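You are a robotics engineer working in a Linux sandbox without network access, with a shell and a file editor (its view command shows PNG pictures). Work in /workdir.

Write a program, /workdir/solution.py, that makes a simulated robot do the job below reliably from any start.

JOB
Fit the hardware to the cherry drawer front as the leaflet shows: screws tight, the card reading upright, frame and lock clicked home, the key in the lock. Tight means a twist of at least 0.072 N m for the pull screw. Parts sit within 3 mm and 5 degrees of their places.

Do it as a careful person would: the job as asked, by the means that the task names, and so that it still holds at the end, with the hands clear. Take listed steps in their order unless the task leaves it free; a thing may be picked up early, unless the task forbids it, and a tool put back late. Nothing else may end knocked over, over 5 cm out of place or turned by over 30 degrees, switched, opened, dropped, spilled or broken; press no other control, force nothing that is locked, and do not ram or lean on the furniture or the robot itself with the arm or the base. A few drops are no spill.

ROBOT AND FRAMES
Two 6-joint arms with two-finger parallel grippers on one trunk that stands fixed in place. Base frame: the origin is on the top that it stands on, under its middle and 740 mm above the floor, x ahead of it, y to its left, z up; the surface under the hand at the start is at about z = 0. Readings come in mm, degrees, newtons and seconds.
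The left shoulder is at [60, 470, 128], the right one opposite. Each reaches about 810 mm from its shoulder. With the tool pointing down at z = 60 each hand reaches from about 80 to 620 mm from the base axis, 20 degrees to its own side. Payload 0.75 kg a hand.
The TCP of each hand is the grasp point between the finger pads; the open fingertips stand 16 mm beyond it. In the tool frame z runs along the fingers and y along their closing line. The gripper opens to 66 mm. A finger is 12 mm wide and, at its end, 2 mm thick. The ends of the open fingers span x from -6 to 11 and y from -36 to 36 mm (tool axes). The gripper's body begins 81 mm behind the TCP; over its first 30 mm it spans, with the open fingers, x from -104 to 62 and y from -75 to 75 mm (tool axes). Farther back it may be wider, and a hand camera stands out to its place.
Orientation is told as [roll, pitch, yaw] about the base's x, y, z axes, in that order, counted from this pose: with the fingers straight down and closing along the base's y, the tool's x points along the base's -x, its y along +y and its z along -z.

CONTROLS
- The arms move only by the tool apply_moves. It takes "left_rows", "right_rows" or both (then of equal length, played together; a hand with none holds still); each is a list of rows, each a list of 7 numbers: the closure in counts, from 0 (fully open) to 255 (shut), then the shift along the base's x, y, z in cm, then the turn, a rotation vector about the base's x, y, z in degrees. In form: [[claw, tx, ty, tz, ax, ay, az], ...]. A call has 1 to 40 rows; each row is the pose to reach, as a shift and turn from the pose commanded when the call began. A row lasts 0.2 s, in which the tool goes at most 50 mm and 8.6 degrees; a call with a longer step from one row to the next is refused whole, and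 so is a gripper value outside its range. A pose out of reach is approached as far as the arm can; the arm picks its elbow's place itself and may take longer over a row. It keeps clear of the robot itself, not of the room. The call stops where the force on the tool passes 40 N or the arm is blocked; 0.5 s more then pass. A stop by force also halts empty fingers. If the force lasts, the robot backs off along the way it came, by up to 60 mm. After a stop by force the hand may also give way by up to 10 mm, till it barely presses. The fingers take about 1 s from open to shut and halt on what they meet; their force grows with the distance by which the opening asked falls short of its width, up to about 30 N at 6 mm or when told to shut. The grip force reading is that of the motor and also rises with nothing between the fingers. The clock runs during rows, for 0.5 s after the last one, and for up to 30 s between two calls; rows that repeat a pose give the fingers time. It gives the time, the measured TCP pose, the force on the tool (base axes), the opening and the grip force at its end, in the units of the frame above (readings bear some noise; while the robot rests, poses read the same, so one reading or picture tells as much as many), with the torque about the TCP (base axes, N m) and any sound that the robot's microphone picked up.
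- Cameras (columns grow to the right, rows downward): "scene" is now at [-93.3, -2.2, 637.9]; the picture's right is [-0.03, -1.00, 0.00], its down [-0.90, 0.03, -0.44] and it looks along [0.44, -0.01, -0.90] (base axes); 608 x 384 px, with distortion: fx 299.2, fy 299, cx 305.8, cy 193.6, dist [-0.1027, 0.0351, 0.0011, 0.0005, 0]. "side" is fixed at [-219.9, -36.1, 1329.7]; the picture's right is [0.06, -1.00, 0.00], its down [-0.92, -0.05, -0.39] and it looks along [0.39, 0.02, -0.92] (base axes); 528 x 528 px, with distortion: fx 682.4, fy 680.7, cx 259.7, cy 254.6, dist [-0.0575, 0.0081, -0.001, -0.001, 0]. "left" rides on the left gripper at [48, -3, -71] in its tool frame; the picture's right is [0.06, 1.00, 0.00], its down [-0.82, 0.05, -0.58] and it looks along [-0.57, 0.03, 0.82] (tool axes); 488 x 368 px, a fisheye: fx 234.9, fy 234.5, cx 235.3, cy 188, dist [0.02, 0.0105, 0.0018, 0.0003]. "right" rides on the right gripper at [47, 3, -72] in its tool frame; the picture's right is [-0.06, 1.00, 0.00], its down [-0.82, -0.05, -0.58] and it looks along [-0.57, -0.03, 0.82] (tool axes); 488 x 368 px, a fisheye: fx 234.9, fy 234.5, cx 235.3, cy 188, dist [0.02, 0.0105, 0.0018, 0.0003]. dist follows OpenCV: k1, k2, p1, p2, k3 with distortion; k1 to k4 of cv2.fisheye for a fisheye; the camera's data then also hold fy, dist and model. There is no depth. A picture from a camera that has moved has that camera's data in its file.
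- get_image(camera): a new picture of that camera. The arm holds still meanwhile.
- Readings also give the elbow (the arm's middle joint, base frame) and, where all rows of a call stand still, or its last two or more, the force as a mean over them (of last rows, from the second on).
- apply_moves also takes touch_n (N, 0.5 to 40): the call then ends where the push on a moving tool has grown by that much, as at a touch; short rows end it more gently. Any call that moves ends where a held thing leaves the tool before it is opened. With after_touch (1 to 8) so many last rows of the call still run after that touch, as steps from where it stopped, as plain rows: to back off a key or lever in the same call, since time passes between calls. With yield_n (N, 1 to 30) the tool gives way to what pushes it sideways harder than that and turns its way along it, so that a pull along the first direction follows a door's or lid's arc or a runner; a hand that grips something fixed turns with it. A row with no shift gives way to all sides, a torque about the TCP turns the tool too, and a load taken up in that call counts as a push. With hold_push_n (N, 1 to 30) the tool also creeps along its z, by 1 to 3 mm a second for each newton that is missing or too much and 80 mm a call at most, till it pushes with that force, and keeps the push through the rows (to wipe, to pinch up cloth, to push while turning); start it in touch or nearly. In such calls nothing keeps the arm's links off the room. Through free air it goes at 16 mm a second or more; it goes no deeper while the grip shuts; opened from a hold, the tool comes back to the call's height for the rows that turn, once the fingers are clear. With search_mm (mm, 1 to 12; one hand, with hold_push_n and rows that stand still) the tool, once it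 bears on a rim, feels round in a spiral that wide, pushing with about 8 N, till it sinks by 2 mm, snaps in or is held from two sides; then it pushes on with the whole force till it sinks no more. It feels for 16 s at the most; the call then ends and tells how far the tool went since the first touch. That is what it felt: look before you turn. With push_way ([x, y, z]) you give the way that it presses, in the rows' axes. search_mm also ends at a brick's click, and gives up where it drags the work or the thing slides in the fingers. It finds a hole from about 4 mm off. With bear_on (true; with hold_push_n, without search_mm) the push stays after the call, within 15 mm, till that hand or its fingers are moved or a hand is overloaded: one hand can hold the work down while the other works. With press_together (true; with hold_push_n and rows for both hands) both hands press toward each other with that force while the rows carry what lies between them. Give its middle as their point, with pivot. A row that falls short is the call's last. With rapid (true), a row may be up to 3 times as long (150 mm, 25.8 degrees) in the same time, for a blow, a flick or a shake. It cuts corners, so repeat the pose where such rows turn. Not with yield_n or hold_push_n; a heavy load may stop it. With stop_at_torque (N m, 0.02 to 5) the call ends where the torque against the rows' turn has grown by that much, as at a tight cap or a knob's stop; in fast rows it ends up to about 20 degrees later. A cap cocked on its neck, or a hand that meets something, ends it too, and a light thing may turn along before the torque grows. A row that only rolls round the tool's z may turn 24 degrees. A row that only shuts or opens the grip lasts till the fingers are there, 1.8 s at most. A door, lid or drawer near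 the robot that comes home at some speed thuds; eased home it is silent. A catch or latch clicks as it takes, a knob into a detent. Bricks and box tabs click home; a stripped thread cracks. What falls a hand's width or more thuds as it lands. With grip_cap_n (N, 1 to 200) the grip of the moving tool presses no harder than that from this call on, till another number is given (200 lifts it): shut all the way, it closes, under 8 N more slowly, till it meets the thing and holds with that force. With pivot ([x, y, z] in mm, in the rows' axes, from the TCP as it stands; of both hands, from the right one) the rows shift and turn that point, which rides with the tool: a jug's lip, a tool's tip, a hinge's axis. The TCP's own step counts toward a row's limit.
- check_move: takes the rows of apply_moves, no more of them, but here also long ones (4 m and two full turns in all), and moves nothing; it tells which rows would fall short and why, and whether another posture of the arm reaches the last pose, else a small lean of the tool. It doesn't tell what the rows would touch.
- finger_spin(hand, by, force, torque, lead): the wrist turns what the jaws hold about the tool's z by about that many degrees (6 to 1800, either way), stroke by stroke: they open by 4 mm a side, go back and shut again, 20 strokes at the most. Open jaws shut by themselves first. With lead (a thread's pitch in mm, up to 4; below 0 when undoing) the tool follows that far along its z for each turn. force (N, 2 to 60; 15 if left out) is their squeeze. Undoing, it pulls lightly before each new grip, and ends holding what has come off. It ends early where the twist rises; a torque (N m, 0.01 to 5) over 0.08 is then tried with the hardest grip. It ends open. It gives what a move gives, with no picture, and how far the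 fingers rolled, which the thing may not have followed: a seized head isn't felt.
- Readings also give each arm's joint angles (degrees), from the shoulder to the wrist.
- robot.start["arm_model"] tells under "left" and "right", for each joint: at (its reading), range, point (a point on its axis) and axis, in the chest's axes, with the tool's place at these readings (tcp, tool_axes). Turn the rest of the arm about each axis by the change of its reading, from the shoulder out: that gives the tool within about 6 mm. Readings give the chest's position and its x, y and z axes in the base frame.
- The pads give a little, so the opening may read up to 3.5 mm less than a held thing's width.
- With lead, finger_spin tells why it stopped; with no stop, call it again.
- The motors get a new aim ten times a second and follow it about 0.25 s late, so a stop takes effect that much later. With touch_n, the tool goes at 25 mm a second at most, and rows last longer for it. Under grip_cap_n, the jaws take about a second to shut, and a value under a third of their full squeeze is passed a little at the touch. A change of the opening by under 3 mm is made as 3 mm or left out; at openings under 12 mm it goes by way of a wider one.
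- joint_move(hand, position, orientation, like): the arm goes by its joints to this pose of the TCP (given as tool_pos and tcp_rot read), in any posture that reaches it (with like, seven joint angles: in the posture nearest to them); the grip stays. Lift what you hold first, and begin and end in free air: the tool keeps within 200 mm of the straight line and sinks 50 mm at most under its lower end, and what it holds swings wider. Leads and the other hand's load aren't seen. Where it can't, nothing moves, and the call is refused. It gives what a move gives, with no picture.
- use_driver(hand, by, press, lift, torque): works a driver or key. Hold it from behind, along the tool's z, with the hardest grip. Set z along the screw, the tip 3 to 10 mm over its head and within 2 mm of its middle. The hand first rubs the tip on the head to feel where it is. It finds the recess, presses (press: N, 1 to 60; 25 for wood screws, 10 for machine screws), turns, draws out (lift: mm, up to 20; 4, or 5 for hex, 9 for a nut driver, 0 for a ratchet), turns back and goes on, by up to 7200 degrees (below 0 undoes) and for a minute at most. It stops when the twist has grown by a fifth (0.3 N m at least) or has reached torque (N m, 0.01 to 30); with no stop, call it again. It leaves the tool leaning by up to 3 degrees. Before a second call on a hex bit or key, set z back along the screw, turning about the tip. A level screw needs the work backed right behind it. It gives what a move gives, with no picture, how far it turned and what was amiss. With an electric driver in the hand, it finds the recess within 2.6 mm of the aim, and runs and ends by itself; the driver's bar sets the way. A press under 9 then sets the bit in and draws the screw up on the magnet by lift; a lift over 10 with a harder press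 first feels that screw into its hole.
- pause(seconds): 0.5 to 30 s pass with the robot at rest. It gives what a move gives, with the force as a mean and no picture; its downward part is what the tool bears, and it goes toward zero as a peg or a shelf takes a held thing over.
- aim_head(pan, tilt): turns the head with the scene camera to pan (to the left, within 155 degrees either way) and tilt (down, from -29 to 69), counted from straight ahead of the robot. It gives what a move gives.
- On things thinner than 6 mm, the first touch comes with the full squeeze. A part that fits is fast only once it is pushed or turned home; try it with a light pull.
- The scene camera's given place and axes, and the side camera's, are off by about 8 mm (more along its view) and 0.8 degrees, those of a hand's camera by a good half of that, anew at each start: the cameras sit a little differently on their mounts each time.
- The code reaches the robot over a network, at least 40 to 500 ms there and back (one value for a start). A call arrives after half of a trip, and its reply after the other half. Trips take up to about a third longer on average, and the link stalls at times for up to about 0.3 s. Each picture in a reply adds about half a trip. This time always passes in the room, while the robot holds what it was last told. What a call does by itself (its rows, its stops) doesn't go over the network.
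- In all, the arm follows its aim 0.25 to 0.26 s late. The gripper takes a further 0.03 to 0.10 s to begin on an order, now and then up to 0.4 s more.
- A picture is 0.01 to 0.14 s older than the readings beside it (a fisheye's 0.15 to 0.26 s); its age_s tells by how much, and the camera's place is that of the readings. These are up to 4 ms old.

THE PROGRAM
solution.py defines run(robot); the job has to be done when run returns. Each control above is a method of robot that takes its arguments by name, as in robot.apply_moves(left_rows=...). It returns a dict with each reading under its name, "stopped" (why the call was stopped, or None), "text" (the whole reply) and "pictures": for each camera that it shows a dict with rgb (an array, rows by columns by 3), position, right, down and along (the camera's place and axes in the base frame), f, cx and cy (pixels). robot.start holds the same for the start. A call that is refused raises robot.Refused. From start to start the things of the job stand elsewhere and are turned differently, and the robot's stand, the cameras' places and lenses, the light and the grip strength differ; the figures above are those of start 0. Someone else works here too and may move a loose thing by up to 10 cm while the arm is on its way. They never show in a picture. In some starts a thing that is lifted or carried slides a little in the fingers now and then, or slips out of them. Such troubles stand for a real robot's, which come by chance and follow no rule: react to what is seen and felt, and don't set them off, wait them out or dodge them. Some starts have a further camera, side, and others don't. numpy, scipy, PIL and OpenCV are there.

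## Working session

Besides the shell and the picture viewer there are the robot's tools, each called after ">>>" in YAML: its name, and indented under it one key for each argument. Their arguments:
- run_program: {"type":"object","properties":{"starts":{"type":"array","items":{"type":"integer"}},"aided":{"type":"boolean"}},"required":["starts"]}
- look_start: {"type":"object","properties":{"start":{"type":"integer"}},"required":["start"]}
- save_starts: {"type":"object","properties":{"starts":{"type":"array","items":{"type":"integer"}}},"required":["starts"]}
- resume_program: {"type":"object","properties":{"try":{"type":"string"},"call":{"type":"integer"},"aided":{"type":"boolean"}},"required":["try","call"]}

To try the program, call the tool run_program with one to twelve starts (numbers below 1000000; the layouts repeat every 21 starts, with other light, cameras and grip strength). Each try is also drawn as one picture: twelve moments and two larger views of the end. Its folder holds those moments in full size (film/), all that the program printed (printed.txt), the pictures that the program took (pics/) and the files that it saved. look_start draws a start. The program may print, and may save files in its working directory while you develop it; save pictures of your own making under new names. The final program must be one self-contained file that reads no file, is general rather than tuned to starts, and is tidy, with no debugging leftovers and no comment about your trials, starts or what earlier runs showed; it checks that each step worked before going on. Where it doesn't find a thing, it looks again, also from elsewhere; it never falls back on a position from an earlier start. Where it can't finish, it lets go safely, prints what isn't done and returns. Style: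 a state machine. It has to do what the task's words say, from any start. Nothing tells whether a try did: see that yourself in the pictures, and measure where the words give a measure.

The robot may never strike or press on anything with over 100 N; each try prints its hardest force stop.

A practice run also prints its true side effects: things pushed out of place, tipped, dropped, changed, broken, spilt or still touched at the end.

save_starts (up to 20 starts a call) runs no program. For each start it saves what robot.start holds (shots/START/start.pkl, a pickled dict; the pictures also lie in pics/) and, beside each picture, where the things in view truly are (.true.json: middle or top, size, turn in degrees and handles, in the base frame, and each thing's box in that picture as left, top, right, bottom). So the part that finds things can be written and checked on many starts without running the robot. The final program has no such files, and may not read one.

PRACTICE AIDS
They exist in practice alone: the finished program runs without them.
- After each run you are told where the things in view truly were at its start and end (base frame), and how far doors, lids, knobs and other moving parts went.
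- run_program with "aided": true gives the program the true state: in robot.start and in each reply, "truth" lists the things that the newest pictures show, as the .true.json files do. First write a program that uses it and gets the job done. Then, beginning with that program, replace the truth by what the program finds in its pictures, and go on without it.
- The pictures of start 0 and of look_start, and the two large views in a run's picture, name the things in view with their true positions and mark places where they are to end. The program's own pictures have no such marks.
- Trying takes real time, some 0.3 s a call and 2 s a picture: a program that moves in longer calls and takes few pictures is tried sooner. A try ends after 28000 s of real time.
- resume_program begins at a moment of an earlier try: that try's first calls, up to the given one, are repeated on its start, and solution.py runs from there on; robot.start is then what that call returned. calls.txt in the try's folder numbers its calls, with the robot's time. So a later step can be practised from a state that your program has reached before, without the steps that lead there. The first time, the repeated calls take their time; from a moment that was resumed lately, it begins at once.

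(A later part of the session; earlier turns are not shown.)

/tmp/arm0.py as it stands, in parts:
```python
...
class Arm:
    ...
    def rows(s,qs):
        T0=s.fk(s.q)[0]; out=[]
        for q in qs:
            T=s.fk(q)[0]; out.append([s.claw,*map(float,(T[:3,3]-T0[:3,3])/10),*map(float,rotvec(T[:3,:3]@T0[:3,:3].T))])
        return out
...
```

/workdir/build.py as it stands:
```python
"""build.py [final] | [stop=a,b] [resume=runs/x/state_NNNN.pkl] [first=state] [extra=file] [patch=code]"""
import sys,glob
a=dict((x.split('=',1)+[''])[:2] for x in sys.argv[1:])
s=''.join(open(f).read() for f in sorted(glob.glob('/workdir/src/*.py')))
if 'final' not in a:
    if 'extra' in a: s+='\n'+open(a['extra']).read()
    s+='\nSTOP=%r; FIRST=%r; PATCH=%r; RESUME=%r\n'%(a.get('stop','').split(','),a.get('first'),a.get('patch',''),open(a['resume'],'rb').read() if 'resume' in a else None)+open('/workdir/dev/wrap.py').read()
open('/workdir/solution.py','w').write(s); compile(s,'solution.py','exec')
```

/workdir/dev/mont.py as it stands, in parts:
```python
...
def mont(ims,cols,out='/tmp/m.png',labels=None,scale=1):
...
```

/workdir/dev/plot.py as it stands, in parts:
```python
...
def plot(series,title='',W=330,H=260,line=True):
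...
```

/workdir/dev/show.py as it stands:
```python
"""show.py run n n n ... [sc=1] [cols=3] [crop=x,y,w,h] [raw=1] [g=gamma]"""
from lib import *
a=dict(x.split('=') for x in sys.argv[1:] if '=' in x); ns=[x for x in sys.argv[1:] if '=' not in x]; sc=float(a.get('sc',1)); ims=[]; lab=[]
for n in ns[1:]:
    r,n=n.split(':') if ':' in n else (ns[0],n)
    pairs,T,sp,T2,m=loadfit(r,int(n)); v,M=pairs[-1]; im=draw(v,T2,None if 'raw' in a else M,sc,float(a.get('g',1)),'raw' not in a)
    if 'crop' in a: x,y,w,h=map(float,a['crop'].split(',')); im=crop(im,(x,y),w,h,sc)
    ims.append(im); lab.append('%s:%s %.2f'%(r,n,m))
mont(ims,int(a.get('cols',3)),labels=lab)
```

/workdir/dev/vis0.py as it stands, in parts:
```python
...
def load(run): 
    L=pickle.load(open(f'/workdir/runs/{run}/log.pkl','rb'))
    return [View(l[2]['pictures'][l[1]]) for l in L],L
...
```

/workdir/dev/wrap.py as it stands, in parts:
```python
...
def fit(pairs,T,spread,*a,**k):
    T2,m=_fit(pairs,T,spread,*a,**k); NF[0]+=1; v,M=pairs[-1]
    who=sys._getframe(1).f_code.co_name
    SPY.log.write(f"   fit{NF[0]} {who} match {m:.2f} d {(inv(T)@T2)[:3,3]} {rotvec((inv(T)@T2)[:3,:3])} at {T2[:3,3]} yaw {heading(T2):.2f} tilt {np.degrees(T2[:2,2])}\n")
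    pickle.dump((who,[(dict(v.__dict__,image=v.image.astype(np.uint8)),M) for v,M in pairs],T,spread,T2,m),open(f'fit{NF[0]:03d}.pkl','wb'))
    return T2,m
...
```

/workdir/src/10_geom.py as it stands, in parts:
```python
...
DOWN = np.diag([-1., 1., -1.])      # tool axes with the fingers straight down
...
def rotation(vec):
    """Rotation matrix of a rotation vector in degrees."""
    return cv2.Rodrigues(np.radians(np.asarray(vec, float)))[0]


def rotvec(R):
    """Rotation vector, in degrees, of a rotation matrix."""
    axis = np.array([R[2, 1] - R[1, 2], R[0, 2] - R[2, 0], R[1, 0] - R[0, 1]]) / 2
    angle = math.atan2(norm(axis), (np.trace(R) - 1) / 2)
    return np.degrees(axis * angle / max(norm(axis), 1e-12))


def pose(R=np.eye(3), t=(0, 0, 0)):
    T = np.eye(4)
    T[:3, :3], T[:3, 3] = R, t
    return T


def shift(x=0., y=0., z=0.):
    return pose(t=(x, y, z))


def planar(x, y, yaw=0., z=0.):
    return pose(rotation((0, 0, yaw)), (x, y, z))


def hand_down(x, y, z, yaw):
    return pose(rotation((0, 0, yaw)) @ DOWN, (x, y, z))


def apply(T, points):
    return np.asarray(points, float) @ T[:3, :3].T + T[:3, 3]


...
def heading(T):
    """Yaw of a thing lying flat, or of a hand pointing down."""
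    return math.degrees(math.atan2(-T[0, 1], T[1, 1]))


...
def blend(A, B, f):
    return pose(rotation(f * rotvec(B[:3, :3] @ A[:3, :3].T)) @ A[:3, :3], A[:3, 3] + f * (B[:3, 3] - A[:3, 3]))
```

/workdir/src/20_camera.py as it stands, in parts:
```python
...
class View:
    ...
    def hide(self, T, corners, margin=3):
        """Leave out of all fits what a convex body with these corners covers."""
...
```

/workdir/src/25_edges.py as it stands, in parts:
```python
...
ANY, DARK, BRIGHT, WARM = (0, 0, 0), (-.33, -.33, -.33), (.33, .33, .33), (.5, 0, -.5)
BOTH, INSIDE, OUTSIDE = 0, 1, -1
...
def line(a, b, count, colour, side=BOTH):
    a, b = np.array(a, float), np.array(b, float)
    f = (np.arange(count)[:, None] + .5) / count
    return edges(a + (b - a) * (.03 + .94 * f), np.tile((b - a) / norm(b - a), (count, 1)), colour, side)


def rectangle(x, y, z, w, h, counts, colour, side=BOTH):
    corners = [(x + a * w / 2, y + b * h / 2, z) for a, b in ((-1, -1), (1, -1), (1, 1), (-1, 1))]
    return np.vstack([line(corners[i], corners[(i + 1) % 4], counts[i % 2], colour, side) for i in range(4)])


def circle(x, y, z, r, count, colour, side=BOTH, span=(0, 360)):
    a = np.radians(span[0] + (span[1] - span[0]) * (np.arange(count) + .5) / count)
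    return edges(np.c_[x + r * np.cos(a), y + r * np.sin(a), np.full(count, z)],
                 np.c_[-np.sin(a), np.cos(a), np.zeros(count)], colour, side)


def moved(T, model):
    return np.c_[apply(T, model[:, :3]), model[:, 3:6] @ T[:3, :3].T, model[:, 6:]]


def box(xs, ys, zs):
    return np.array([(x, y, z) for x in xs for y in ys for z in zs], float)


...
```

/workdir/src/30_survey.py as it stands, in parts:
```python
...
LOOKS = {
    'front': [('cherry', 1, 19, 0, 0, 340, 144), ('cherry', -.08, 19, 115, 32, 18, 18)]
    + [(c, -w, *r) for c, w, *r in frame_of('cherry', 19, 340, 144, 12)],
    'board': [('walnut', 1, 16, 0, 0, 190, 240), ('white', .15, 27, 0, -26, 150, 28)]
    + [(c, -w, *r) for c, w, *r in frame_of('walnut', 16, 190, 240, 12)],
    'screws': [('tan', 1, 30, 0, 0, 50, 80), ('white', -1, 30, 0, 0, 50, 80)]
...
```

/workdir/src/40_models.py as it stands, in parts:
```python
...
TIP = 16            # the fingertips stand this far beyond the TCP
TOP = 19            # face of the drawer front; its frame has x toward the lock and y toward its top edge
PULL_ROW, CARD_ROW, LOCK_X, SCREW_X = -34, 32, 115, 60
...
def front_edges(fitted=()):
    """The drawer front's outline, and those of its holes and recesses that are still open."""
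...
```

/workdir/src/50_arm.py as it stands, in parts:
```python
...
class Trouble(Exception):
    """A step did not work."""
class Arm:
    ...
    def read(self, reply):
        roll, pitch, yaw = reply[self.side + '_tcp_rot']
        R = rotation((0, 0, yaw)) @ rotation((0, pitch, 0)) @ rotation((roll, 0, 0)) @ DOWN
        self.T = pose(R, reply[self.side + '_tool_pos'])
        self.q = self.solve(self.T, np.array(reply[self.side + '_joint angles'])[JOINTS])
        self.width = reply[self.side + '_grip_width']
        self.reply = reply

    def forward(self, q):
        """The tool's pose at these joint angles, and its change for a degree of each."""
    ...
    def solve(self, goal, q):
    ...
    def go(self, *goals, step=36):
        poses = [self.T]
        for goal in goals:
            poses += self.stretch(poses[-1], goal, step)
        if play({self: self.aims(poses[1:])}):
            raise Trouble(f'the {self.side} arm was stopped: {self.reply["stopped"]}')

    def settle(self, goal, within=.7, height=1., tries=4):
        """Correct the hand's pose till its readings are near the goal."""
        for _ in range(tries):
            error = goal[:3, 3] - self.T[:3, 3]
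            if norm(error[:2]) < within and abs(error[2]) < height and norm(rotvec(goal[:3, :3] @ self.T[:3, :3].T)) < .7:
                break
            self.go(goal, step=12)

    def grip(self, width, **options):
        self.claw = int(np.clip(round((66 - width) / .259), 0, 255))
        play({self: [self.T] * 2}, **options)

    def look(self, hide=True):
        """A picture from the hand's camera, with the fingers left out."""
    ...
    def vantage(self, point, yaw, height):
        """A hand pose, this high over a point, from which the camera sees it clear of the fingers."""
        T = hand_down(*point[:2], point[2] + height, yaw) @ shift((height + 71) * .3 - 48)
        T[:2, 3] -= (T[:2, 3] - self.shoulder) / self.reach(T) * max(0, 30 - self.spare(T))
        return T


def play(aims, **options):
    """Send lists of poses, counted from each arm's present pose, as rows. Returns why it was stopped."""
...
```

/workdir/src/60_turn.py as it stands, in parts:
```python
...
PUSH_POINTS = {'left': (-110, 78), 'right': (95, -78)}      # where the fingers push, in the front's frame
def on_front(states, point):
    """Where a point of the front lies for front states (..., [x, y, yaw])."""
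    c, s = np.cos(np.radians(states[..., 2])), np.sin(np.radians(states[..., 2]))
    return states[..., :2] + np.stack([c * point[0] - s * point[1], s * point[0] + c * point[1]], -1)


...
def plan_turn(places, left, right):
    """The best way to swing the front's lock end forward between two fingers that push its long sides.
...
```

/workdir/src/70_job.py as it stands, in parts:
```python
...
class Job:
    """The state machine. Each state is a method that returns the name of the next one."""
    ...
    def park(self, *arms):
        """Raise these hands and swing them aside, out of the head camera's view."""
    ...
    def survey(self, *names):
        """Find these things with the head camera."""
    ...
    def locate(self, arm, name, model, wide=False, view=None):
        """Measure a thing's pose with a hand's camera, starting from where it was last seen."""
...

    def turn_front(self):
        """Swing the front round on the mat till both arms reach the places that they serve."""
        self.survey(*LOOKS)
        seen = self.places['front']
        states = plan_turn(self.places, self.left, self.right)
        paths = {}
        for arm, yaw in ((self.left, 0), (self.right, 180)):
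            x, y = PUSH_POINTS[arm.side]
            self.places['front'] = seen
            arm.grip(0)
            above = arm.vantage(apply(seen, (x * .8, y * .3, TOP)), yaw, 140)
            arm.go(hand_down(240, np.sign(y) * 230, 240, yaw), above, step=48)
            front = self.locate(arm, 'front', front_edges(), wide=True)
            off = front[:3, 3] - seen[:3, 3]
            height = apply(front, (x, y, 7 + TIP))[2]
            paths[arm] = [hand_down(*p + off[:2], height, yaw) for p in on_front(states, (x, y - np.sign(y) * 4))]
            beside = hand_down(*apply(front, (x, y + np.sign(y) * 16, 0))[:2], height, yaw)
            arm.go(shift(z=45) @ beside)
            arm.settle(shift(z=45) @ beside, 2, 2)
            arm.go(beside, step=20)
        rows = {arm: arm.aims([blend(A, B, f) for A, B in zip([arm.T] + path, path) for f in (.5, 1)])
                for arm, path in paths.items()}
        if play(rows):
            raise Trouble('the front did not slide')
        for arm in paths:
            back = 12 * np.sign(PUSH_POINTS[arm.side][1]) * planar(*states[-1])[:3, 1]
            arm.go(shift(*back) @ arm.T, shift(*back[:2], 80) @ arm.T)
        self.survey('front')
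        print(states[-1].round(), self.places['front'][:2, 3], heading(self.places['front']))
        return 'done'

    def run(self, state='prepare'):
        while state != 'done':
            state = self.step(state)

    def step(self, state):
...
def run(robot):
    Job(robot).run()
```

```bash
cd /workdir; cut -c1-220 runs/013_start0/log.txt; python3 -c "
import cv2;i=cv2.imread('runs/013_start0/film.png');print(i.shape)"
```

```text
=== prepare after call 0 t=0.0
1 5.0 apply_moves [] r [240.4, -470.0, 295.5] [0.9, -0.4, 0.0] F[3.9, 1.7, 7.4] w66.0 g0.0  
2 9.2 apply_moves [] l [240.0, 469.7, 287.8] [-0.4, -0.4, 0.2] F[4.2, 1.1, 4.9] w66.0 g0.1  
3 10.2 apply_moves [] l [240.0, 469.5, 287.7] [-0.4, -0.4, 0.1] F[3.3, 2.1, 5.4] w66.0 g0.1  
4 10.2 get_image [('camera', 'left')]   
5 11.7 apply_moves [] l [240.0, 469.5, 287.6] [-0.4, -0.4, 0.1] F[0.2, 0.5, 0.7] w42.0 g0.0  
6 11.7 get_image [('camera', 'left')]   
   fit1 calibrate match 0.96 d [-0.27 -0.64  2.19] [ 0.   -0.    0.46] at [ 1.73 -2.64 14.19] yaw 0.46 tilt [-0. -0.]
7 13.0 apply_moves [] r [239.9, -470.1, 294.6] [0.9, -0.3, -0.1] F[0.9, -0.4, 0.9] w66.0 g0.0  
8 13.0 get_image [('camera', 'right')]   
9 14.5 apply_moves [] r [239.9, -470.1, 294.6] [0.9, -0.3, -0.1] F[0.6, 0.2, 0.5] w42.0 g0.0  
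10 14.5 get_image [('camera', 'right')]   
   fit2 calibrate match 1.00 d [0.05 0.34 0.41] [-0.49  0.44 -0.11] at [14.05  0.34 -5.59] yaw -0.11 tilt [0.44 0.49]
=== turn_front after call 10 t=14.5
11 15.9 aim_head [('pan', 0), ('tilt', 60)]   
12 15.9 get_image [('camera', 'scene')]   
13 20.8 apply_moves [] l [239.9, 469.5, 287.5] [-0.4, -0.4, 0.1] F[0.7, -0.2, 0.9] w0.0 g23.8  
14 25.0 apply_moves [] l [243.7, 68.3, 154.2] [0.9, 0.1, 0.1] F[-6.2, 13.3, -5.9] w0.0 g23.2  
15 25.0 get_image [('camera', 'left')]   
   fit3 locate match 0.90 d [-0.52  0.12  1.22] [0.75 0.27 1.58] at [241.82 -14.97   1.22] yaw -80.42 tilt [-0.7  -0.38]
16 27.4 apply_moves [] l [316.1, 109.2, 71.1] [-0.2, 0.0, 0.1] F[5.3, -7.5, 2.7] w0.0 g23.2  
17 29.4 apply_moves [] l [316.3, 109.2, 25.8] [-0.1, -0.1, -0.4] F[6.1, -6.1, 2.2] w0.0 g23.7  
18 31.0 apply_moves [] r [239.8, -470.2, 294.4] [0.9, -0.2, -0.1] F[0.8, 0.4, 0.3] w0.0 g23.6  
19 39.6 apply_moves [] r [241.6, -200.9, 213.8] [1.3, -1.5, -179.9] F[-7.9, -10.8, -6.4] w0.0 g23.7  
20 41.4 apply_moves [] r [245.3, -106.7, 151.9] [1.4, -1.4, -179.9] F[-6.3, -13.0, -5.7] w0.0 g23.5  
21 41.4 get_image [('camera', 'right')]   
   fit4 locate match 0.95 d [-0.9   0.01 -0.64] [-0.39 -0.23  0.78] at [230.06 -15.72  -0.64] yaw -83.22 tilt [0.36 0.27]
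22 44.0 apply_moves [] r [147.1, -121.9, 68.8] [0.3, 0.4, 179.7] F[2.9, 9.7, -0.1] w0.0 g23.8  
23 46.0 apply_moves [] r [148.1, -121.0, 26.5] [-0.3, -0.1, -179.7] F[1.8, 4.8, 0.0] w0.0 g23.4  
24 54.6 apply_moves [] l [157.3, 93.7, 29.0] [0.4, -0.5, 0.5] F[-0.4, 14.9, 2.3] w0.0 g23.5 r [325.0, -80.0, 23.6] [0.1, -0.4, -179.8] F[-9.9, -12.9, 3.4] w0.0 g23.1  
25 57.0 apply_moves [] l [155.7, 102.6, 101.9] [1.2, -0.2, 0.0] F[0.4, -1.9, -3.0] w0.0 g23.7  
26 59.4 apply_moves [] r [327.7, -91.6, 92.1] [0.7, -0.8, 179.9] F[5.7, 9.8, -0.6] w0.0 g23.3  
27 68.0 apply_moves [] r [241.4, -441.3, 299.4] [-1.7, 1.5, 13.1] F[9.3, 1.5, 6.6] w0.0 g23.6  
28 70.2 apply_moves [] r [240.7, -466.1, 299.8] [-1.8, 1.5, 0.2] F[-0.1, 1.3, 0.7] w0.0 g23.2  
29 75.6 apply_moves [] l [241.4, 467.1, 294.2] [-2.0, 0.5, 0.2] F[-0.1, -1.9, -3.9] w0.0 g23.8  
30 76.7 aim_head [('pan', 0), ('tilt', 60)]   
31 76.7 get_image [('camera', 'scene')]   
real 88 s
(1000, 1280, 3)
```

View /workdir/runs/013_start0/film.png

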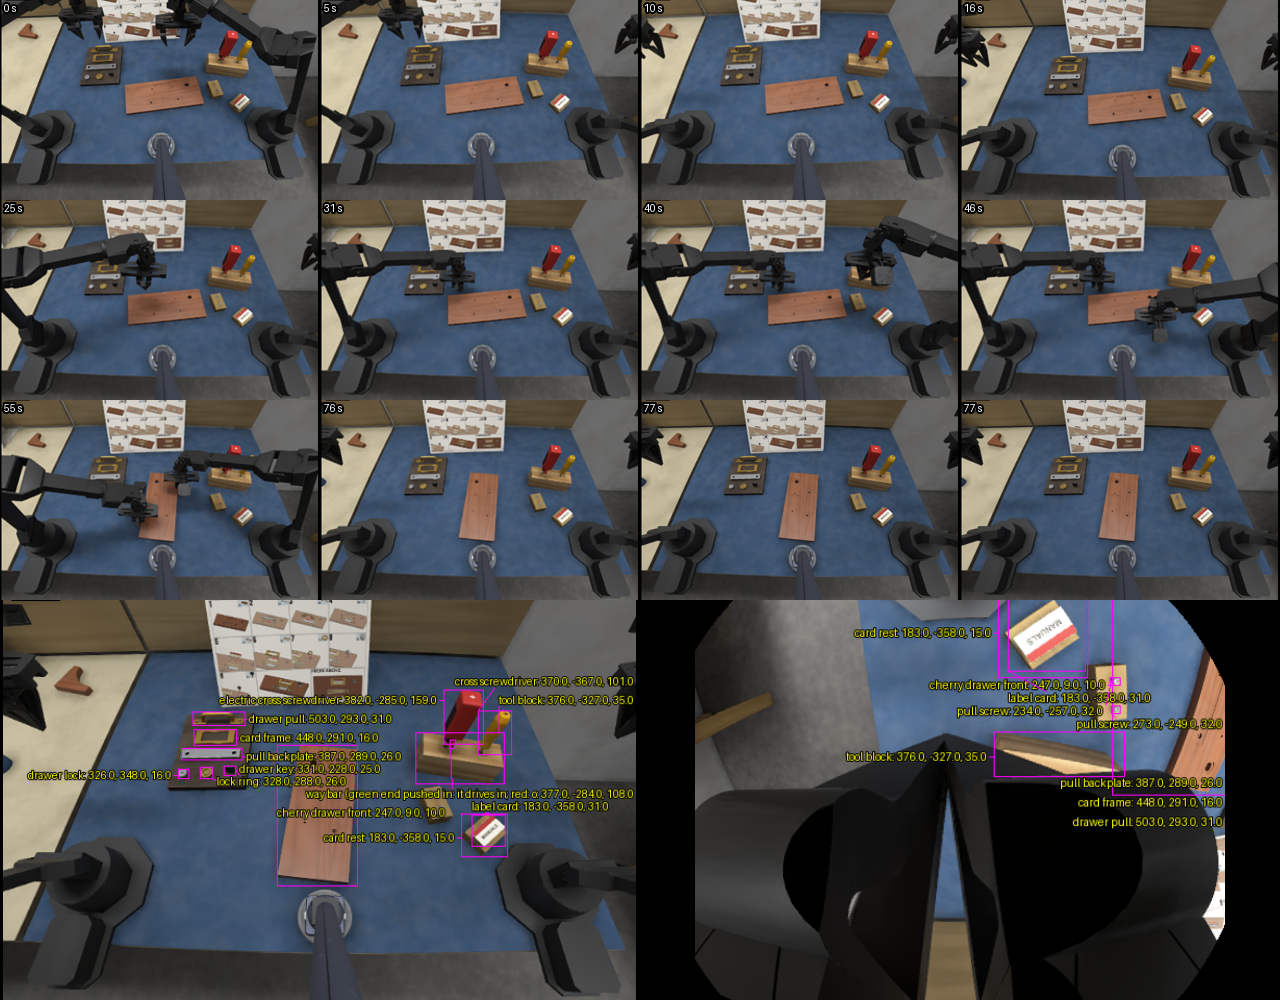

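```bash
cd /workdir
cat > src/45_parts.py <<'E'


class Part:
    """A piece of hardware. Its frame lies in the middle of the face that it rests on when fitted."""

    def __init__(self, rest, home, width, grasp, body, outline):
        self.rest, self.home = shift(*rest), shift(*home)       # on its stand, and on the front
        self.width = width                                      # between the fingers
        self.grasp = pose(DOWN, (grasp[0], 0, grasp[1] + TIP))  # from the fingertips' x and z
        self.body, self.edges = box(*body), np.vstack(outline)


BRASS = (.5, .4, -.4)
PARTS = {
    'plate': Part((0, -26, 24), (0, PULL_ROW, TOP - 1.2), 28, (-16, 0), ((-75, 75), (-14, 14), (0, 3)),
                  [rectangle(0, 0, 3, 150, 28, (30, 8), ANY, INSIDE)]
                  + [circle(s * SCREW_X, 0, 3, 5.3, 14, ANY) for s in (-1, 1)]),
    'pull': Part((0, 90, 16), (0, PULL_ROW, TOP + 1.8), 10, (-12, 24), ((-70, 70), (-9, 9), (-6, 36)),
                 [moved(planar(0, 0, a), np.vstack([
                     line((70, -9, 3.4), (70, 9, 3.4), 7, ANY, INSIDE), circle(SCREW_X, 0, 3.4, 2.7, 10, ANY),
                     line((52, -9, 3.4), (70, -9, 3.4), 7, ANY, INSIDE), line((70, 9, 3.4), (52, 9, 3.4), 7, ANY, INSIDE),
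                     line((-36, -5, 31), (36, -5, 31), 16, ANY)])) for a in (0, 180)]),
    'frame': Part((0, 35, 19), (0, CARD_ROW, TOP), 48, (0, -1), ((-52, 52), (-24, 24), (-10, 3)),
                  [rectangle(0, 0, 3, 102.8, 47.4, (22, 12), ANY, INSIDE), rectangle(0, 0, 3, 70.7, 32.5, (14, 8), ANY)]),
    'ring': Part((0, -85, 24), (LOCK_X, CARD_ROW, TOP - 1.2), 30, (0, 0), ((-15, 15), (-15, 15), (0, 4)),
                 [circle(0, 0, 4, 15, 36, ANY, INSIDE), circle(0, 0, 0, 15, 36, ANY, OUTSIDE)]),
    'lock': Part((-60, -85, 24), (LOCK_X, CARD_ROW, TOP + 2.8), 24, (0, -1), ((-12, 12), (-12, 12), (-20, 4)),
                 [circle(0, 0, 4, 10.7, 30, ANY, INSIDE), rectangle(0, 0, 4, 7.5, 2.5, (4, 2), DARK)]),
}


def board_edges(gone=()):
    """The hardware board's outline and those of the parts that are still on it."""
    return np.vstack([rectangle(0, 0, 16, 190, 240, (26, 32), (.4, 0, -.6), INSIDE)]
                     + [moved(part.rest, part.edges) for name, part in PARTS.items() if name not in gone])
E
python3 - <<'E'
s=open('src/70_job.py').read()
a=s.index('    def turn_front(self):'); b=s.index("    def run(self, state=")
s=s[:a]+'''    def turn_front(self):
        """Swing the front round on the mat till both arms reach the places that they serve."""
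        self.survey(*LOOKS)
        surveyed, fronts = dict(self.places), {}
        for arm, yaw in ((self.left, 0), (self.right, 180)):
            x, y = PUSH_POINTS[arm.side]
            self.places['front'] = surveyed['front']
            arm.claw = 0
            arm.go(hand_down(240, np.sign(y) * 230, 240, yaw),
                   arm.vantage(apply(surveyed['front'], (x * .8, y * .3, TOP)), yaw, 140), step=48)
            fronts[arm] = self.locate(arm, 'front', front_edges(), wide=True)
            arm.claw = 255
            beside = hand_down(*apply(fronts[arm], (x, y + np.sign(y) * 16, 7 + TIP)), yaw)
            arm.go(shift(z=45) @ beside)
            arm.settle(shift(z=45) @ beside, 2, 2)
            arm.go(beside, step=20)
        middle = np.mean([T[:3, 3] for T in fronts.values()], 0)
        correction = shift(*(middle - surveyed['front'][:3, 3])[:2])
        self.places = {name: correction @ T for name, T in surveyed.items()}
        states = plan_turn(self.places, self.left, self.right)
        aims = {}
        for arm, front in fronts.items():
            x, y = PUSH_POINTS[arm.side]
            path = [hand_down(*p + (front[:3, 3] - middle)[:2], arm.T[2, 3], heading(arm.T))
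                    for p in on_front(states, (x, y - np.sign(y) * 4))]
            aims[arm] = arm.aims([blend(A, B, f) for A, B in zip([arm.T] + path, path) for f in (.5, 1)])
        if play(aims):
            raise Trouble('the front did not slide')
        self.places['front'] = planar(*states[-1])
        backs = {arm: 12 * np.sign(PUSH_POINTS[arm.side][1]) * self.places['front'][:3, 1] for arm in fronts}
        play({arm: arm.aims([shift(*back[:2], z) @ arm.T for z in (0, 5, 20, 45, 70, 85)]) for arm, back in backs.items()})
        self.park(self.right)
        return 'fit_plate'

'''+s[b:]
open('src/70_job.py','w').write(s)
E
cat > /tmp/x.py <<'E'
def fit_plate(j):
    arm=j.left; name='plate'; part=PARTS[name]; arm.claw=0
    B=j.places['board']; yaw=heading(B)
    arm.go(arm.vantage(apply(B,(0,0,16)),yaw,170),step=48)
    B=j.locate(arm,'board',board_edges(),wide=True)
    arm.grip(part.width+18)
    G=B@part.rest@part.grasp
    arm.go(shift(z=45)@G)
    B=j.locate(arm,'board',board_edges())
    G=B@part.rest@part.grasp
    arm.go(shift(z=10)@G); arm.settle(shift(z=10)@G)
    v=arm.look(); B=j.locate(arm,'board',board_edges(),view=v)
    P,m=fit([(v,part.edges)],B@part.rest,(2,2,.2,.1,.1,1))
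    G=P@part.grasp
    arm.go(G,step=10); arm.settle(G,1,.6)
    print('grasp',(inv(P)@arm.T)[:3,3])
    arm.grip(0); print('closed',arm.width,(inv(P)@arm.T)[:3,3]); H=inv(arm.T)@P
    arm.go(shift(z=50)@arm.T)
    P,m=fit([(arm.look(),part.edges)],arm.T@H,(1.5,1.5,1,2,2,2)); H=inv(arm.T)@P; print('held',H[:3,3],rotvec(H[:3,:3]@DOWN))
    F=j.places['front']
    def view():
        v=arm.look(); P,m=fit([(v,part.edges)],arm.T@H,(1,1,.7,1,1,1)); v.hide(P,part.body); h=inv(arm.T)@P; print('held',h[:3,3],rotvec(h[:3,:3]@DOWN))
        return v,h
    arm.go(shift(z=90)@F@part.home@inv(H)); v,H=view()
    F=j.locate(arm,'front',front_edges(),wide=True,view=v)
    for z in(30,8,5):
        arm.go(shift(z=z)@F@part.home@inv(H)); v,H=view()
        F=j.locate(arm,'front',front_edges(),view=v)
    j.H=H
    return 'put_plate'
Job.fit_plate=fit_plate
E
python3 build.py extra=/tmp/x.py stop=put_plate
```

```text
(no output)
```

>>> run_program:
  starts: [0]

```text
start 0: the program ran to its end; ended at 96 s after 48 calls; force stops 0; side effects: hw plate is still touched; picture: runs/014_start0/film.png
truly, at the start (base frame, mm): cherry drawer front middle [232.0, -15.0, 10.0], turned -83.0 degrees; pull backplate middle [387.0, 289.0, 26.0], turned -88.0 degrees; drawer pull middle [503.0, 293.0, 31.0], turned -88.0 degrees; label card middle [183.0, -358.0, 31.0], turned -52.0 degrees; lock ring middle [328.0, 288.0, 26.0], turned -88.0 degrees; drawer key middle [331.0, 228.0, 25.0], turned -88.0 degrees; pull screw middle [234.0, -257.0, 32.0], turned -78.0 degrees; pull screw middle [273.0, -249.0, 32.0], turned -78.0 degrees; card frame middle [448.0, 291.0, 16.0], turned -88.0 degrees; drawer lock middle [326.0, 348.0, 16.0], turned -88.0 degrees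; hardware board middle [413.0, 290.0, 14.0], turned -88.0 degrees; electric cross screwdriver middle [382.0, -285.0, 159.0], turned -99.0 degrees; way bar (green end pushed in: it drives in; red: o middle [377.0, -284.0, 108.0], slid to 5.0 (shut -5.0, open 5.0); electric cross screwdriver shaft middle [383.0, -285.0, 55.0], turned to -0.0 degrees (shut 0.0, open 360.0); screw block middle [253.0, -253.0, 15.0], turned -78.0 degrees; cross screwdriver middle [370.0, -367.0, 101.0], turned -99.0 degrees
truly, at the end (base frame, mm): cherry drawer front middle [253.0, 3.0, 10.0], turned -5.0 degrees; pull backplate middle [249.0, -32.0, 28.0], turned -5.0 degrees; drawer pull middle [503.0, 293.0, 31.0], turned -88.0 degrees; label card middle [183.0, -358.0, 31.0], turned -52.0 degrees; lock ring middle [328.0, 288.0, 26.0], turned -88.0 degrees; drawer key middle [331.0, 228.0, 25.0], turned -88.0 degrees; pull screw middle [234.0, -257.0, 32.0], turned -78.0 degrees; pull screw middle [273.0, -249.0, 32.0], turned -78.0 degrees; card frame middle [448.0, 291.0, 16.0], turned -88.0 degrees; drawer lock middle [326.0, 348.0, 16.0], turned -88.0 degrees; screw block middle [253.0, -253.0, 15.0], turned -78.0 degrees; cross screwdriver middle [370.0, -367.0, 101.0], turned -99.0 degrees; electric cross screwdriver middle [382.0, -285.0, 159.0], turned -99.0 degrees; way bar (green end pushed in: it drives in; red: o middle [377.0, -284.0, 108.0], slid to 5.0 (shut -5.0, open 5.0); card rest middle [183.0, -358.0, 15.0], turned -52.0 degrees; tool block middle [376.0, -327.0, 35.0], turned -99.0 degrees
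truly, parts that move: way bar (green end pushed in: it drives in; red: o slides from -5 (shut) to 5 (open) mm: 5 at the start, 5 to 5 on the way, 5 at the end; electric cross screwdriver shaft turns from 0 (shut) to 360 (open) degrees: -0 at the start, -0 to -0 on the way, -0 at the end
grasp [-15.93  -0.48  15.72]
closed 27.2 [-15.94  -0.58  15.92]
held [-17.63   0.2   16.4 ] [-0.41 -0.96 -0.45]
held [-17.82   0.15  16.65] [-0.3  -1.02 -0.43]
held [-17.83   0.15  16.44] [-0.26 -0.85 -0.43]
held [-17.86   0.13  16.34] [-0.24 -0.76 -0.43]
held [-17.84   0.16  16.5 ] [-0.21 -0.9  -0.41]
```

```bash
cd /workdir; sed -n '/=== fit_plate/,$p' runs/014_start0/log.txt | grep -v get_image | cut -c1-200
```

```text
=== fit_plate after call 25 t=64.9
26 69.7 apply_moves [] l [422.6, 313.4, 190.1] [-3.0, 0.2, -89.3] F[-2.4, -0.3, -0.9] w66.0 g0.1  
   fit5 locate match 0.97 d [-0.29 -1.95 -1.04] [ 0.8   0.99 -0.8 ] at [416.1  291.99  -1.04] yaw -85.81 tilt [-0.72 -1.05]
28 71.4 apply_moves [] l [422.7, 313.4, 190.3] [-3.0, 0.2, -89.3] F[-5.2, 1.7, -3.5] w46.1 g0.1  
29 73.7 apply_moves [] l [386.9, 307.0, 84.1] [0.8, 1.1, -85.6] F[6.9, -3.1, 1.3] w46.1 g0.2  
   fit6 locate match 0.94 d [-0.01 -0.2   0.93] [ 0.13 -0.22 -0.42] at [414.5  290.36  -0.16] yaw -86.23 tilt [-0.86 -0.84]
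31 75.5 apply_moves [] l [386.5, 302.8, 51.2] [1.1, 0.5, -86.0] F[4.9, -2.8, 1.9] w46.1 g0.1  
32 77.0 apply_moves [] l [386.4, 305.0, 49.9] [0.8, 0.8, -86.4] F[-2.2, 1.3, -0.3] w46.1 g0.0  
33 78.4 apply_moves [] l [387.5, 303.9, 49.5] [1.2, 1.0, -86.3] F[-2.2, 0.7, 0.7] w46.1 g0.0  
   fit7 locate match 0.94 d [ 0.79 -0.69  0.42] [-0.   -0.1  -0.09] at [413.86 289.52   0.24] yaw -86.33 tilt [-0.87 -0.74]
   fit8 fit_plate match 0.96 d [ 0.12  0.05 -0.11] [-0.   -0.03 -0.09] at [387.61 287.43  23.71] yaw -86.42 tilt [-0.87 -0.71]
35 80.1 apply_moves [] l [387.5, 301.3, 40.8] [1.0, 0.6, -86.2] F[-2.3, 0.8, -0.5] w46.1 g0.0  
36 81.5 apply_moves [] l [385.8, 303.2, 38.1] [0.8, 0.5, -86.3] F[-1.8, 1.4, -1.4] w46.1 g0.1  
37 83.1 apply_moves [] l [385.9, 303.1, 39.6] [0.6, 0.8, -86.4] F[-6.0, 4.0, -3.3] w46.1 g0.1  
38 84.5 apply_moves [] l [385.8, 303.1, 39.8] [0.6, 0.9, -86.4] F[-4.7, 2.6, -0.1] w27.2 g29.8  
39 86.2 apply_moves [] l [385.4, 303.4, 85.1] [0.1, 1.2, -86.7] F[-0.3, 0.1, -6.2] w27.2 g30.1  
   fit9 fit_plate match 0.87 d [ 1.62 -0.47 -0.55] [ 0.1  -0.72  0.45] at [386.18 287.38  68.23] yaw -86.31 tilt [-0.52 -0.3 ]
41 91.0 apply_moves [] l [239.2, -36.5, 125.1] [2.5, 0.6, -6.3] F[-0.9, -0.2, 1.0] w27.2 g30.3  
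   fit10 view match 0.88 d [ 0.19 -0.05 -0.25] [-0.11 -0.05 -0.02] at [256.48 -37.45 108.44] yaw -5.94 tilt [-0.71 -2.72]
   fit11 locate match 1.00 d [-1.85 -4.03  2.37] [ 0.43 -0.86 -2.56] at [257.4    2.59   2.37] yaw -2.55 tilt [-0.87 -0.41]
43 93.1 apply_moves [] l [237.1, -28.4, 54.4] [1.3, 0.5, -2.8] F[4.5, -11.5, -2.6] w27.2 g30.4  
   fit12 view match 0.92 d [0.01 0.   0.21] [-0.04  0.16 -0.  ] at [254.4  -28.28  38.18] yaw -2.41 tilt [-0.36 -1.53]
   fit13 locate match 1.00 d [ 0.49  0.12 -0.  ] [-0.11  0.1  -0.31] at [256.4    2.76   2.35] yaw -2.86 tilt [-0.77 -0.3 ]
45 94.6 apply_moves [] l [236.8, -28.3, 43.2] [0.5, 0.2, -3.1] F[-0.7, 4.2, -7.1] w27.2 g30.2  
   fit14 view match 0.91 d [ 0.04 -0.03  0.1 ] [-0.02  0.1  -0.  ] at [254.16 -28.98  26.9 ] yaw -2.79 tilt [-0.55 -0.7 ]
   fit15 locate match 0.94 d [-0.22 -0.21  0.04] [-0.09  0.05 -0.05] at [256.16   2.57   2.39] yaw -2.91 tilt [-0.71 -0.22]
47 96.1 apply_moves [] l [235.8, -31.2, 43.5] [-0.1, -0.1, -3.4] F[-0.8, 4.6, -5.1] w27.2 g30.4  
   fit16 view match 0.90 d [-0.02  0.03 -0.16] [-0.03 -0.14 -0.02] at [253.27 -32.03  27.2 ] yaw -3.02 tilt [-0.91 -0.04]
   fit17 locate match 1.00 d [-0.08 -0.06 -0.  ] [0.01 0.02 0.02] at [256.08   2.51   2.39] yaw -2.89 tilt [-0.69 -0.23]
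=== put_plate after call 48 t=96.1
real 126 s
```

```bash
cd /workdir; python3 dev/show.py 14 7 9 16 17 sc=1.5 cols=2
```

```text
(no output)
```

View /tmp/m.png

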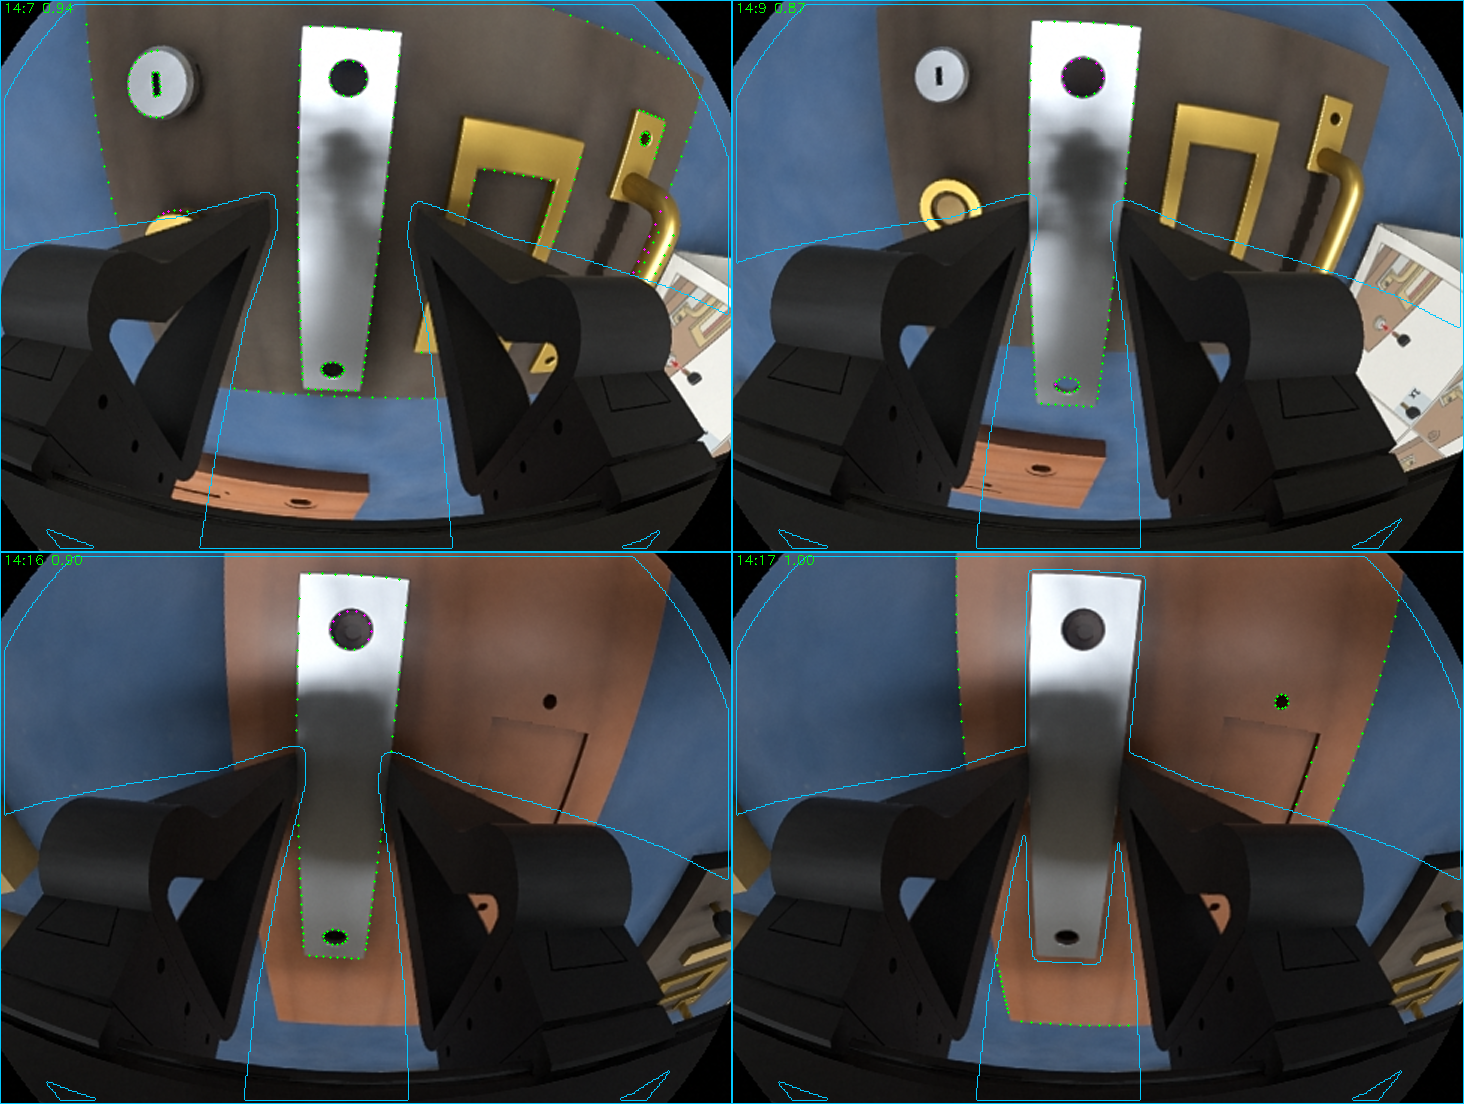

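```bash
cd /workdir; cat > /tmp/x.py <<'E'
def prepare(j):
    a=j.left; rng=np.random.default_rng(1); log=[]; C=[a.T.copy()]
    j.park(j.right)
    def cmd(G,n,tag,hold=0):
        A=C[0]; rows=[]
        for k in list(range(1,n+1))+[n]*hold:
            T=blend(A,G,k/n); rows.append([0,*np.round((T[:3,3]-A[:3,3])/10,2).tolist(),*np.round(rotvec(T[:3,:3]@A[:3,:3].T),1).tolist()])
        o=j.robot.apply_moves(left_rows=rows); a.read(o); r=np.array(rows[-1])
        C[0]=pose(rotation(r[4:])@A[:3,:3],A[:3,3]+r[1:4]*10)
        log.append((tag,n,C[0],a.T,a.solve(C[0],a.q),a.q,a.forward(a.q)[1],o['left_contact_force'],o['left_moment']))
    for base in((240,-30,110),(385,300,130)):
        cmd(hand_down(*base,0),14,'go')
        for k in range(4): cmd(C[0],8,'wait')
        for size in(40,12,4):
            for k in range(22):
                G=hand_down(*(np.array(base)+rng.uniform(-1,1,3)*size*(.6,.6,1)),0); d=norm(G[:3,3]-C[0][:3,3])
                cmd(G,max(1,int(d/(25,5)[k%2])+1),size)
    pickle.dump(log,open('fr.pkl','wb'))
    return 'done'
Job.prepare=prepare
E
python3 build.py extra=/tmp/x.py
```

```text
(no output)
```

>>> run_program:
  starts: [0]

```text
start 0: the program ran to its end; ended at 181 s after 143 calls; force stops 0; side effects: none; picture: runs/015_start0/film.png
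truly, at the start (base frame, mm): cherry drawer front middle [232.0, -15.0, 10.0], turned -83.0 degrees; pull backplate middle [387.0, 289.0, 26.0], turned -88.0 degrees; drawer pull middle [503.0, 293.0, 31.0], turned -88.0 degrees; label card middle [183.0, -358.0, 31.0], turned -52.0 degrees; lock ring middle [328.0, 288.0, 26.0], turned -88.0 degrees; drawer key middle [331.0, 228.0, 25.0], turned -88.0 degrees; pull screw middle [234.0, -257.0, 32.0], turned -78.0 degrees; pull screw middle [273.0, -249.0, 32.0], turned -78.0 degrees; card frame middle [448.0, 291.0, 16.0], turned -88.0 degrees; drawer lock middle [326.0, 348.0, 16.0], turned -88.0 degrees; hardware board middle [413.0, 290.0, 14.0], turned -88.0 degrees; electric cross screwdriver middle [382.0, -285.0, 159.0], turned -99.0 degrees; way bar (green end pushed in: it drives in; red: o middle [377.0, -284.0, 108.0], slid to 5.0 (shut -5.0, open 5.0); electric cross screwdriver shaft middle [383.0, -285.0, 55.0], turned to -0.0 degrees (shut 0.0, open 360.0); screw block middle [253.0, -253.0, 15.0], turned -78.0 degrees; cross screwdriver middle [370.0, -367.0, 101.0], turned -99.0 degrees
truly, at the end (base frame, mm): cherry drawer front middle [232.0, -15.0, 10.0], turned -83.0 degrees; pull backplate middle [387.0, 289.0, 26.0], turned -88.0 degrees; drawer pull middle [503.0, 293.0, 31.0], turned -88.0 degrees; label card middle [183.0, -358.0, 31.0], turned -52.0 degrees; lock ring middle [328.0, 288.0, 26.0], turned -88.0 degrees; drawer key middle [331.0, 228.0, 25.0], turned -88.0 degrees; pull screw middle [234.0, -257.0, 32.0], turned -78.0 degrees; pull screw middle [273.0, -249.0, 32.0], turned -78.0 degrees; card frame middle [448.0, 291.0, 16.0], turned -88.0 degrees; drawer lock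 middle [326.0, 348.0, 16.0], turned -88.0 degrees; hardware board middle [413.0, 290.0, 14.0], turned -88.0 degrees; cross screwdriver middle [370.0, -367.0, 101.0], turned -99.0 degrees; electric cross screwdriver middle [382.0, -285.0, 159.0], turned -99.0 degrees; way bar (green end pushed in: it drives in; red: o middle [377.0, -284.0, 108.0], slid to 5.0 (shut -5.0, open 5.0); card rest middle [183.0, -358.0, 15.0], turned -52.0 degrees; tool block middle [376.0, -327.0, 35.0], turned -99.0 degrees
truly, parts that move: way bar (green end pushed in: it drives in; red: o slides from -5 (shut) to 5 (open) mm: 5 at the start, 5 to 5 on the way, 5 at the end; electric cross screwdriver shaft turns from 0 (shut) to 360 (open) degrees: -0 at the start, -0 to -0 on the way, -0 at the end
```

```bash
cd /workdir; cat > /tmp/an.py <<'E'
import pickle,numpy as np,sys
sys.path.insert(0,'dev'); from plot import plot; from mont import mont
np.set_printoptions(linewidth=200,suppress=True,precision=2)
L=pickle.load(open('runs/015_start0/fr.pkl','rb'))
C=np.array([l[4] for l in L]);Q=np.array([l[5] for l in L]);E=C-Q;D=np.diff(C,axis=0,prepend=C[:1]); n=len(L)//2
tau=np.array([np.degrees(l[6][:3].T@l[7])/1000 for l in L]); fast=np.array([k%n>=5 and (k%n-5)%2==0 for k in range(len(L))])
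ims=[]
for j in(0,1,2,4):
    ix=[np.arange(1,n),np.arange(n+1,2*n)]
    ims.append(plot([(np.clip(D[i[m],j],-4,4),E[i[m],j]) for i in ix for m in(fast[i],~fast[i])],'j%d err vs step'%j,W=370,H=250,line=False))
for j in(0,1,2,4): ims.append(plot([(tau[i,j],E[i,j]) for i in ix],'j%d err vs tau'%j,W=370,H=250,line=False))
P=np.array([(l[2]-l[3])[:3,3] for l in L]); F=np.array([l[7] for l in L]); dP=np.diff([l[2][:3,3] for l in L],axis=0,prepend=np.zeros((1,3)))
for k in range(3): ims.append(plot([(np.clip(dP[i,k],-30,30),P[i,k]) for i in ix],'xyz'[k]+' err vs step',W=370,H=250,line=False))
ims.append(plot([(F[i,2],P[i,2]) for i in ix],'z err vs Fz',W=370,H=250,line=False))
mont(ims,4)
E
python3 /tmp/an.py
```

```text
(no output)
```

View /tmp/m.png

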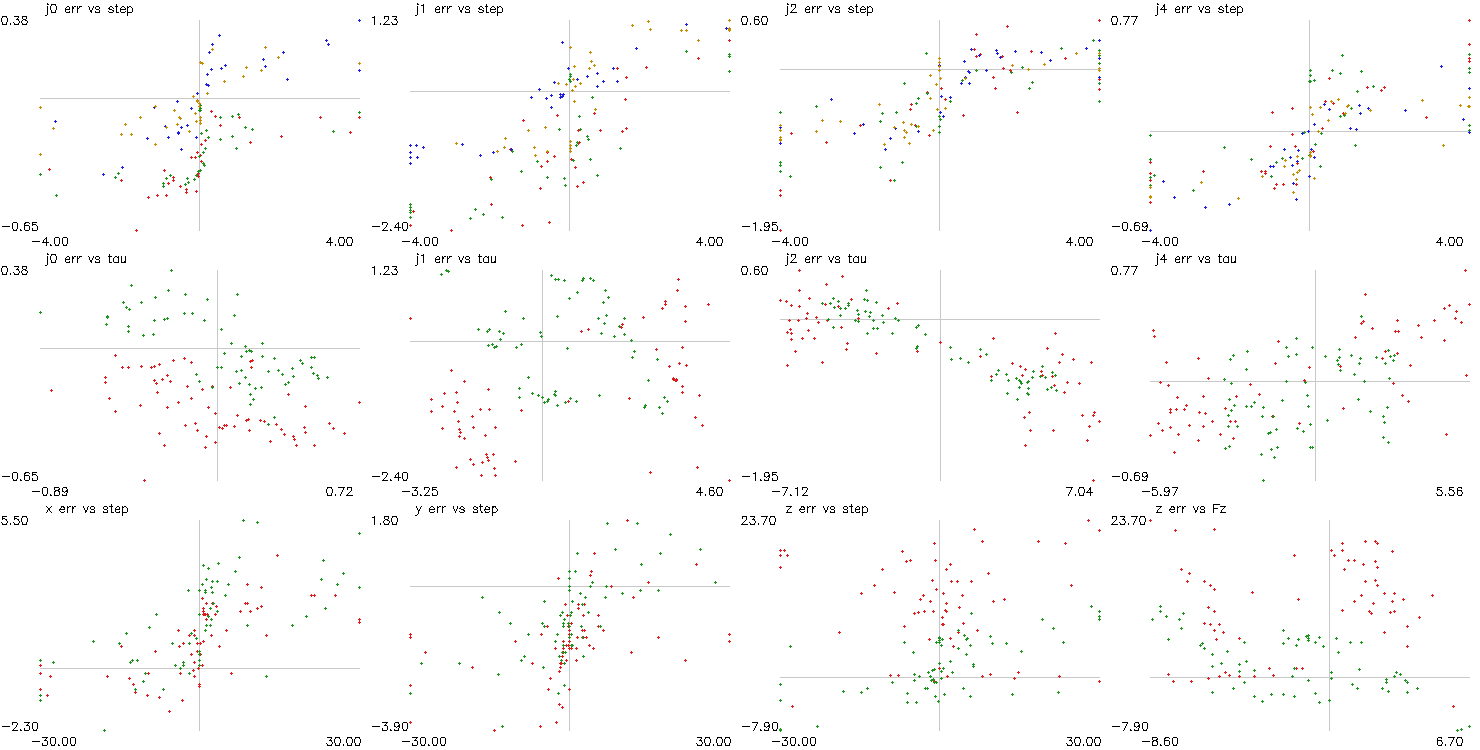

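```bash
cd /workdir; cat > /tmp/x.py <<'E'
def prepare(j):
    arms=(j.left,j.right); rng=np.random.default_rng(1); log=[]; C={a:a.T.copy() for a in arms}
    def cmd(G,n,tag,hold=2):
        kw={}
        for a in arms:
            A=C[a]; rows=[]
            for k in list(range(1,n+1))+[n]*hold:
                T=blend(A,G[a],k/n); rows.append([0,*np.round((T[:3,3]-A[:3,3])/10,2).tolist(),*np.round(rotvec(T[:3,:3]@A[:3,:3].T),1).tolist()])
            kw[a.side+'_rows']=rows; r=np.array(rows[-1]); C[a]=pose(rotation(r[4:])@A[:3,:3],A[:3,3]+r[1:4]*10)
        o=j.robot.apply_moves(**kw)
        for a in arms:
            a.read(o); log.append((tag,a.side,a.solve(C[a],a.q),a.q,o[a.side+'_elbow'],a.T,o[a.side+'_contact_force'],o[a.side+'_moment'],o['stopped']))
    cmd({j.left:hand_down(380,300,220,0),j.right:hand_down(250,-130,250,0)},8,'go')
    for r,z in((400,250),(490,230),(480,130),(545,100),(420,120),(300,130),(200,130),(280,240)):
        G={a:hand_down(*(a.shoulder+r*np.array([np.cos(b),np.sin(b)])),z,0) for a,b in zip(arms,np.radians([-25,72]))}
        cmd(G,8,'go'); q={a:a.solve(G[a],a.q) for a in arms}
        for sg in([1,1,1,1,1,1],[-1,-1,-1,-1,-1,-1],[1,1,-1,1,-1,1],[-1,-1,1,-1,1,-1],[1,-1,-1,1,1,1],[-1,1,1,-1,-1,-1]):
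            d=np.array(sg)*[1,2,1.5,1,1,1]
            cmd({a:a.forward(q[a]-d)[0] for a in arms},3,'pre',0); cmd({a:a.forward(q[a]+d)[0] for a in arms},4,tuple(sg))
    pickle.dump(log,open('fr.pkl','wb'))
    return 'done'
Job.prepare=prepare
E
python3 build.py extra=/tmp/x.py
```

```text
(no output)
```

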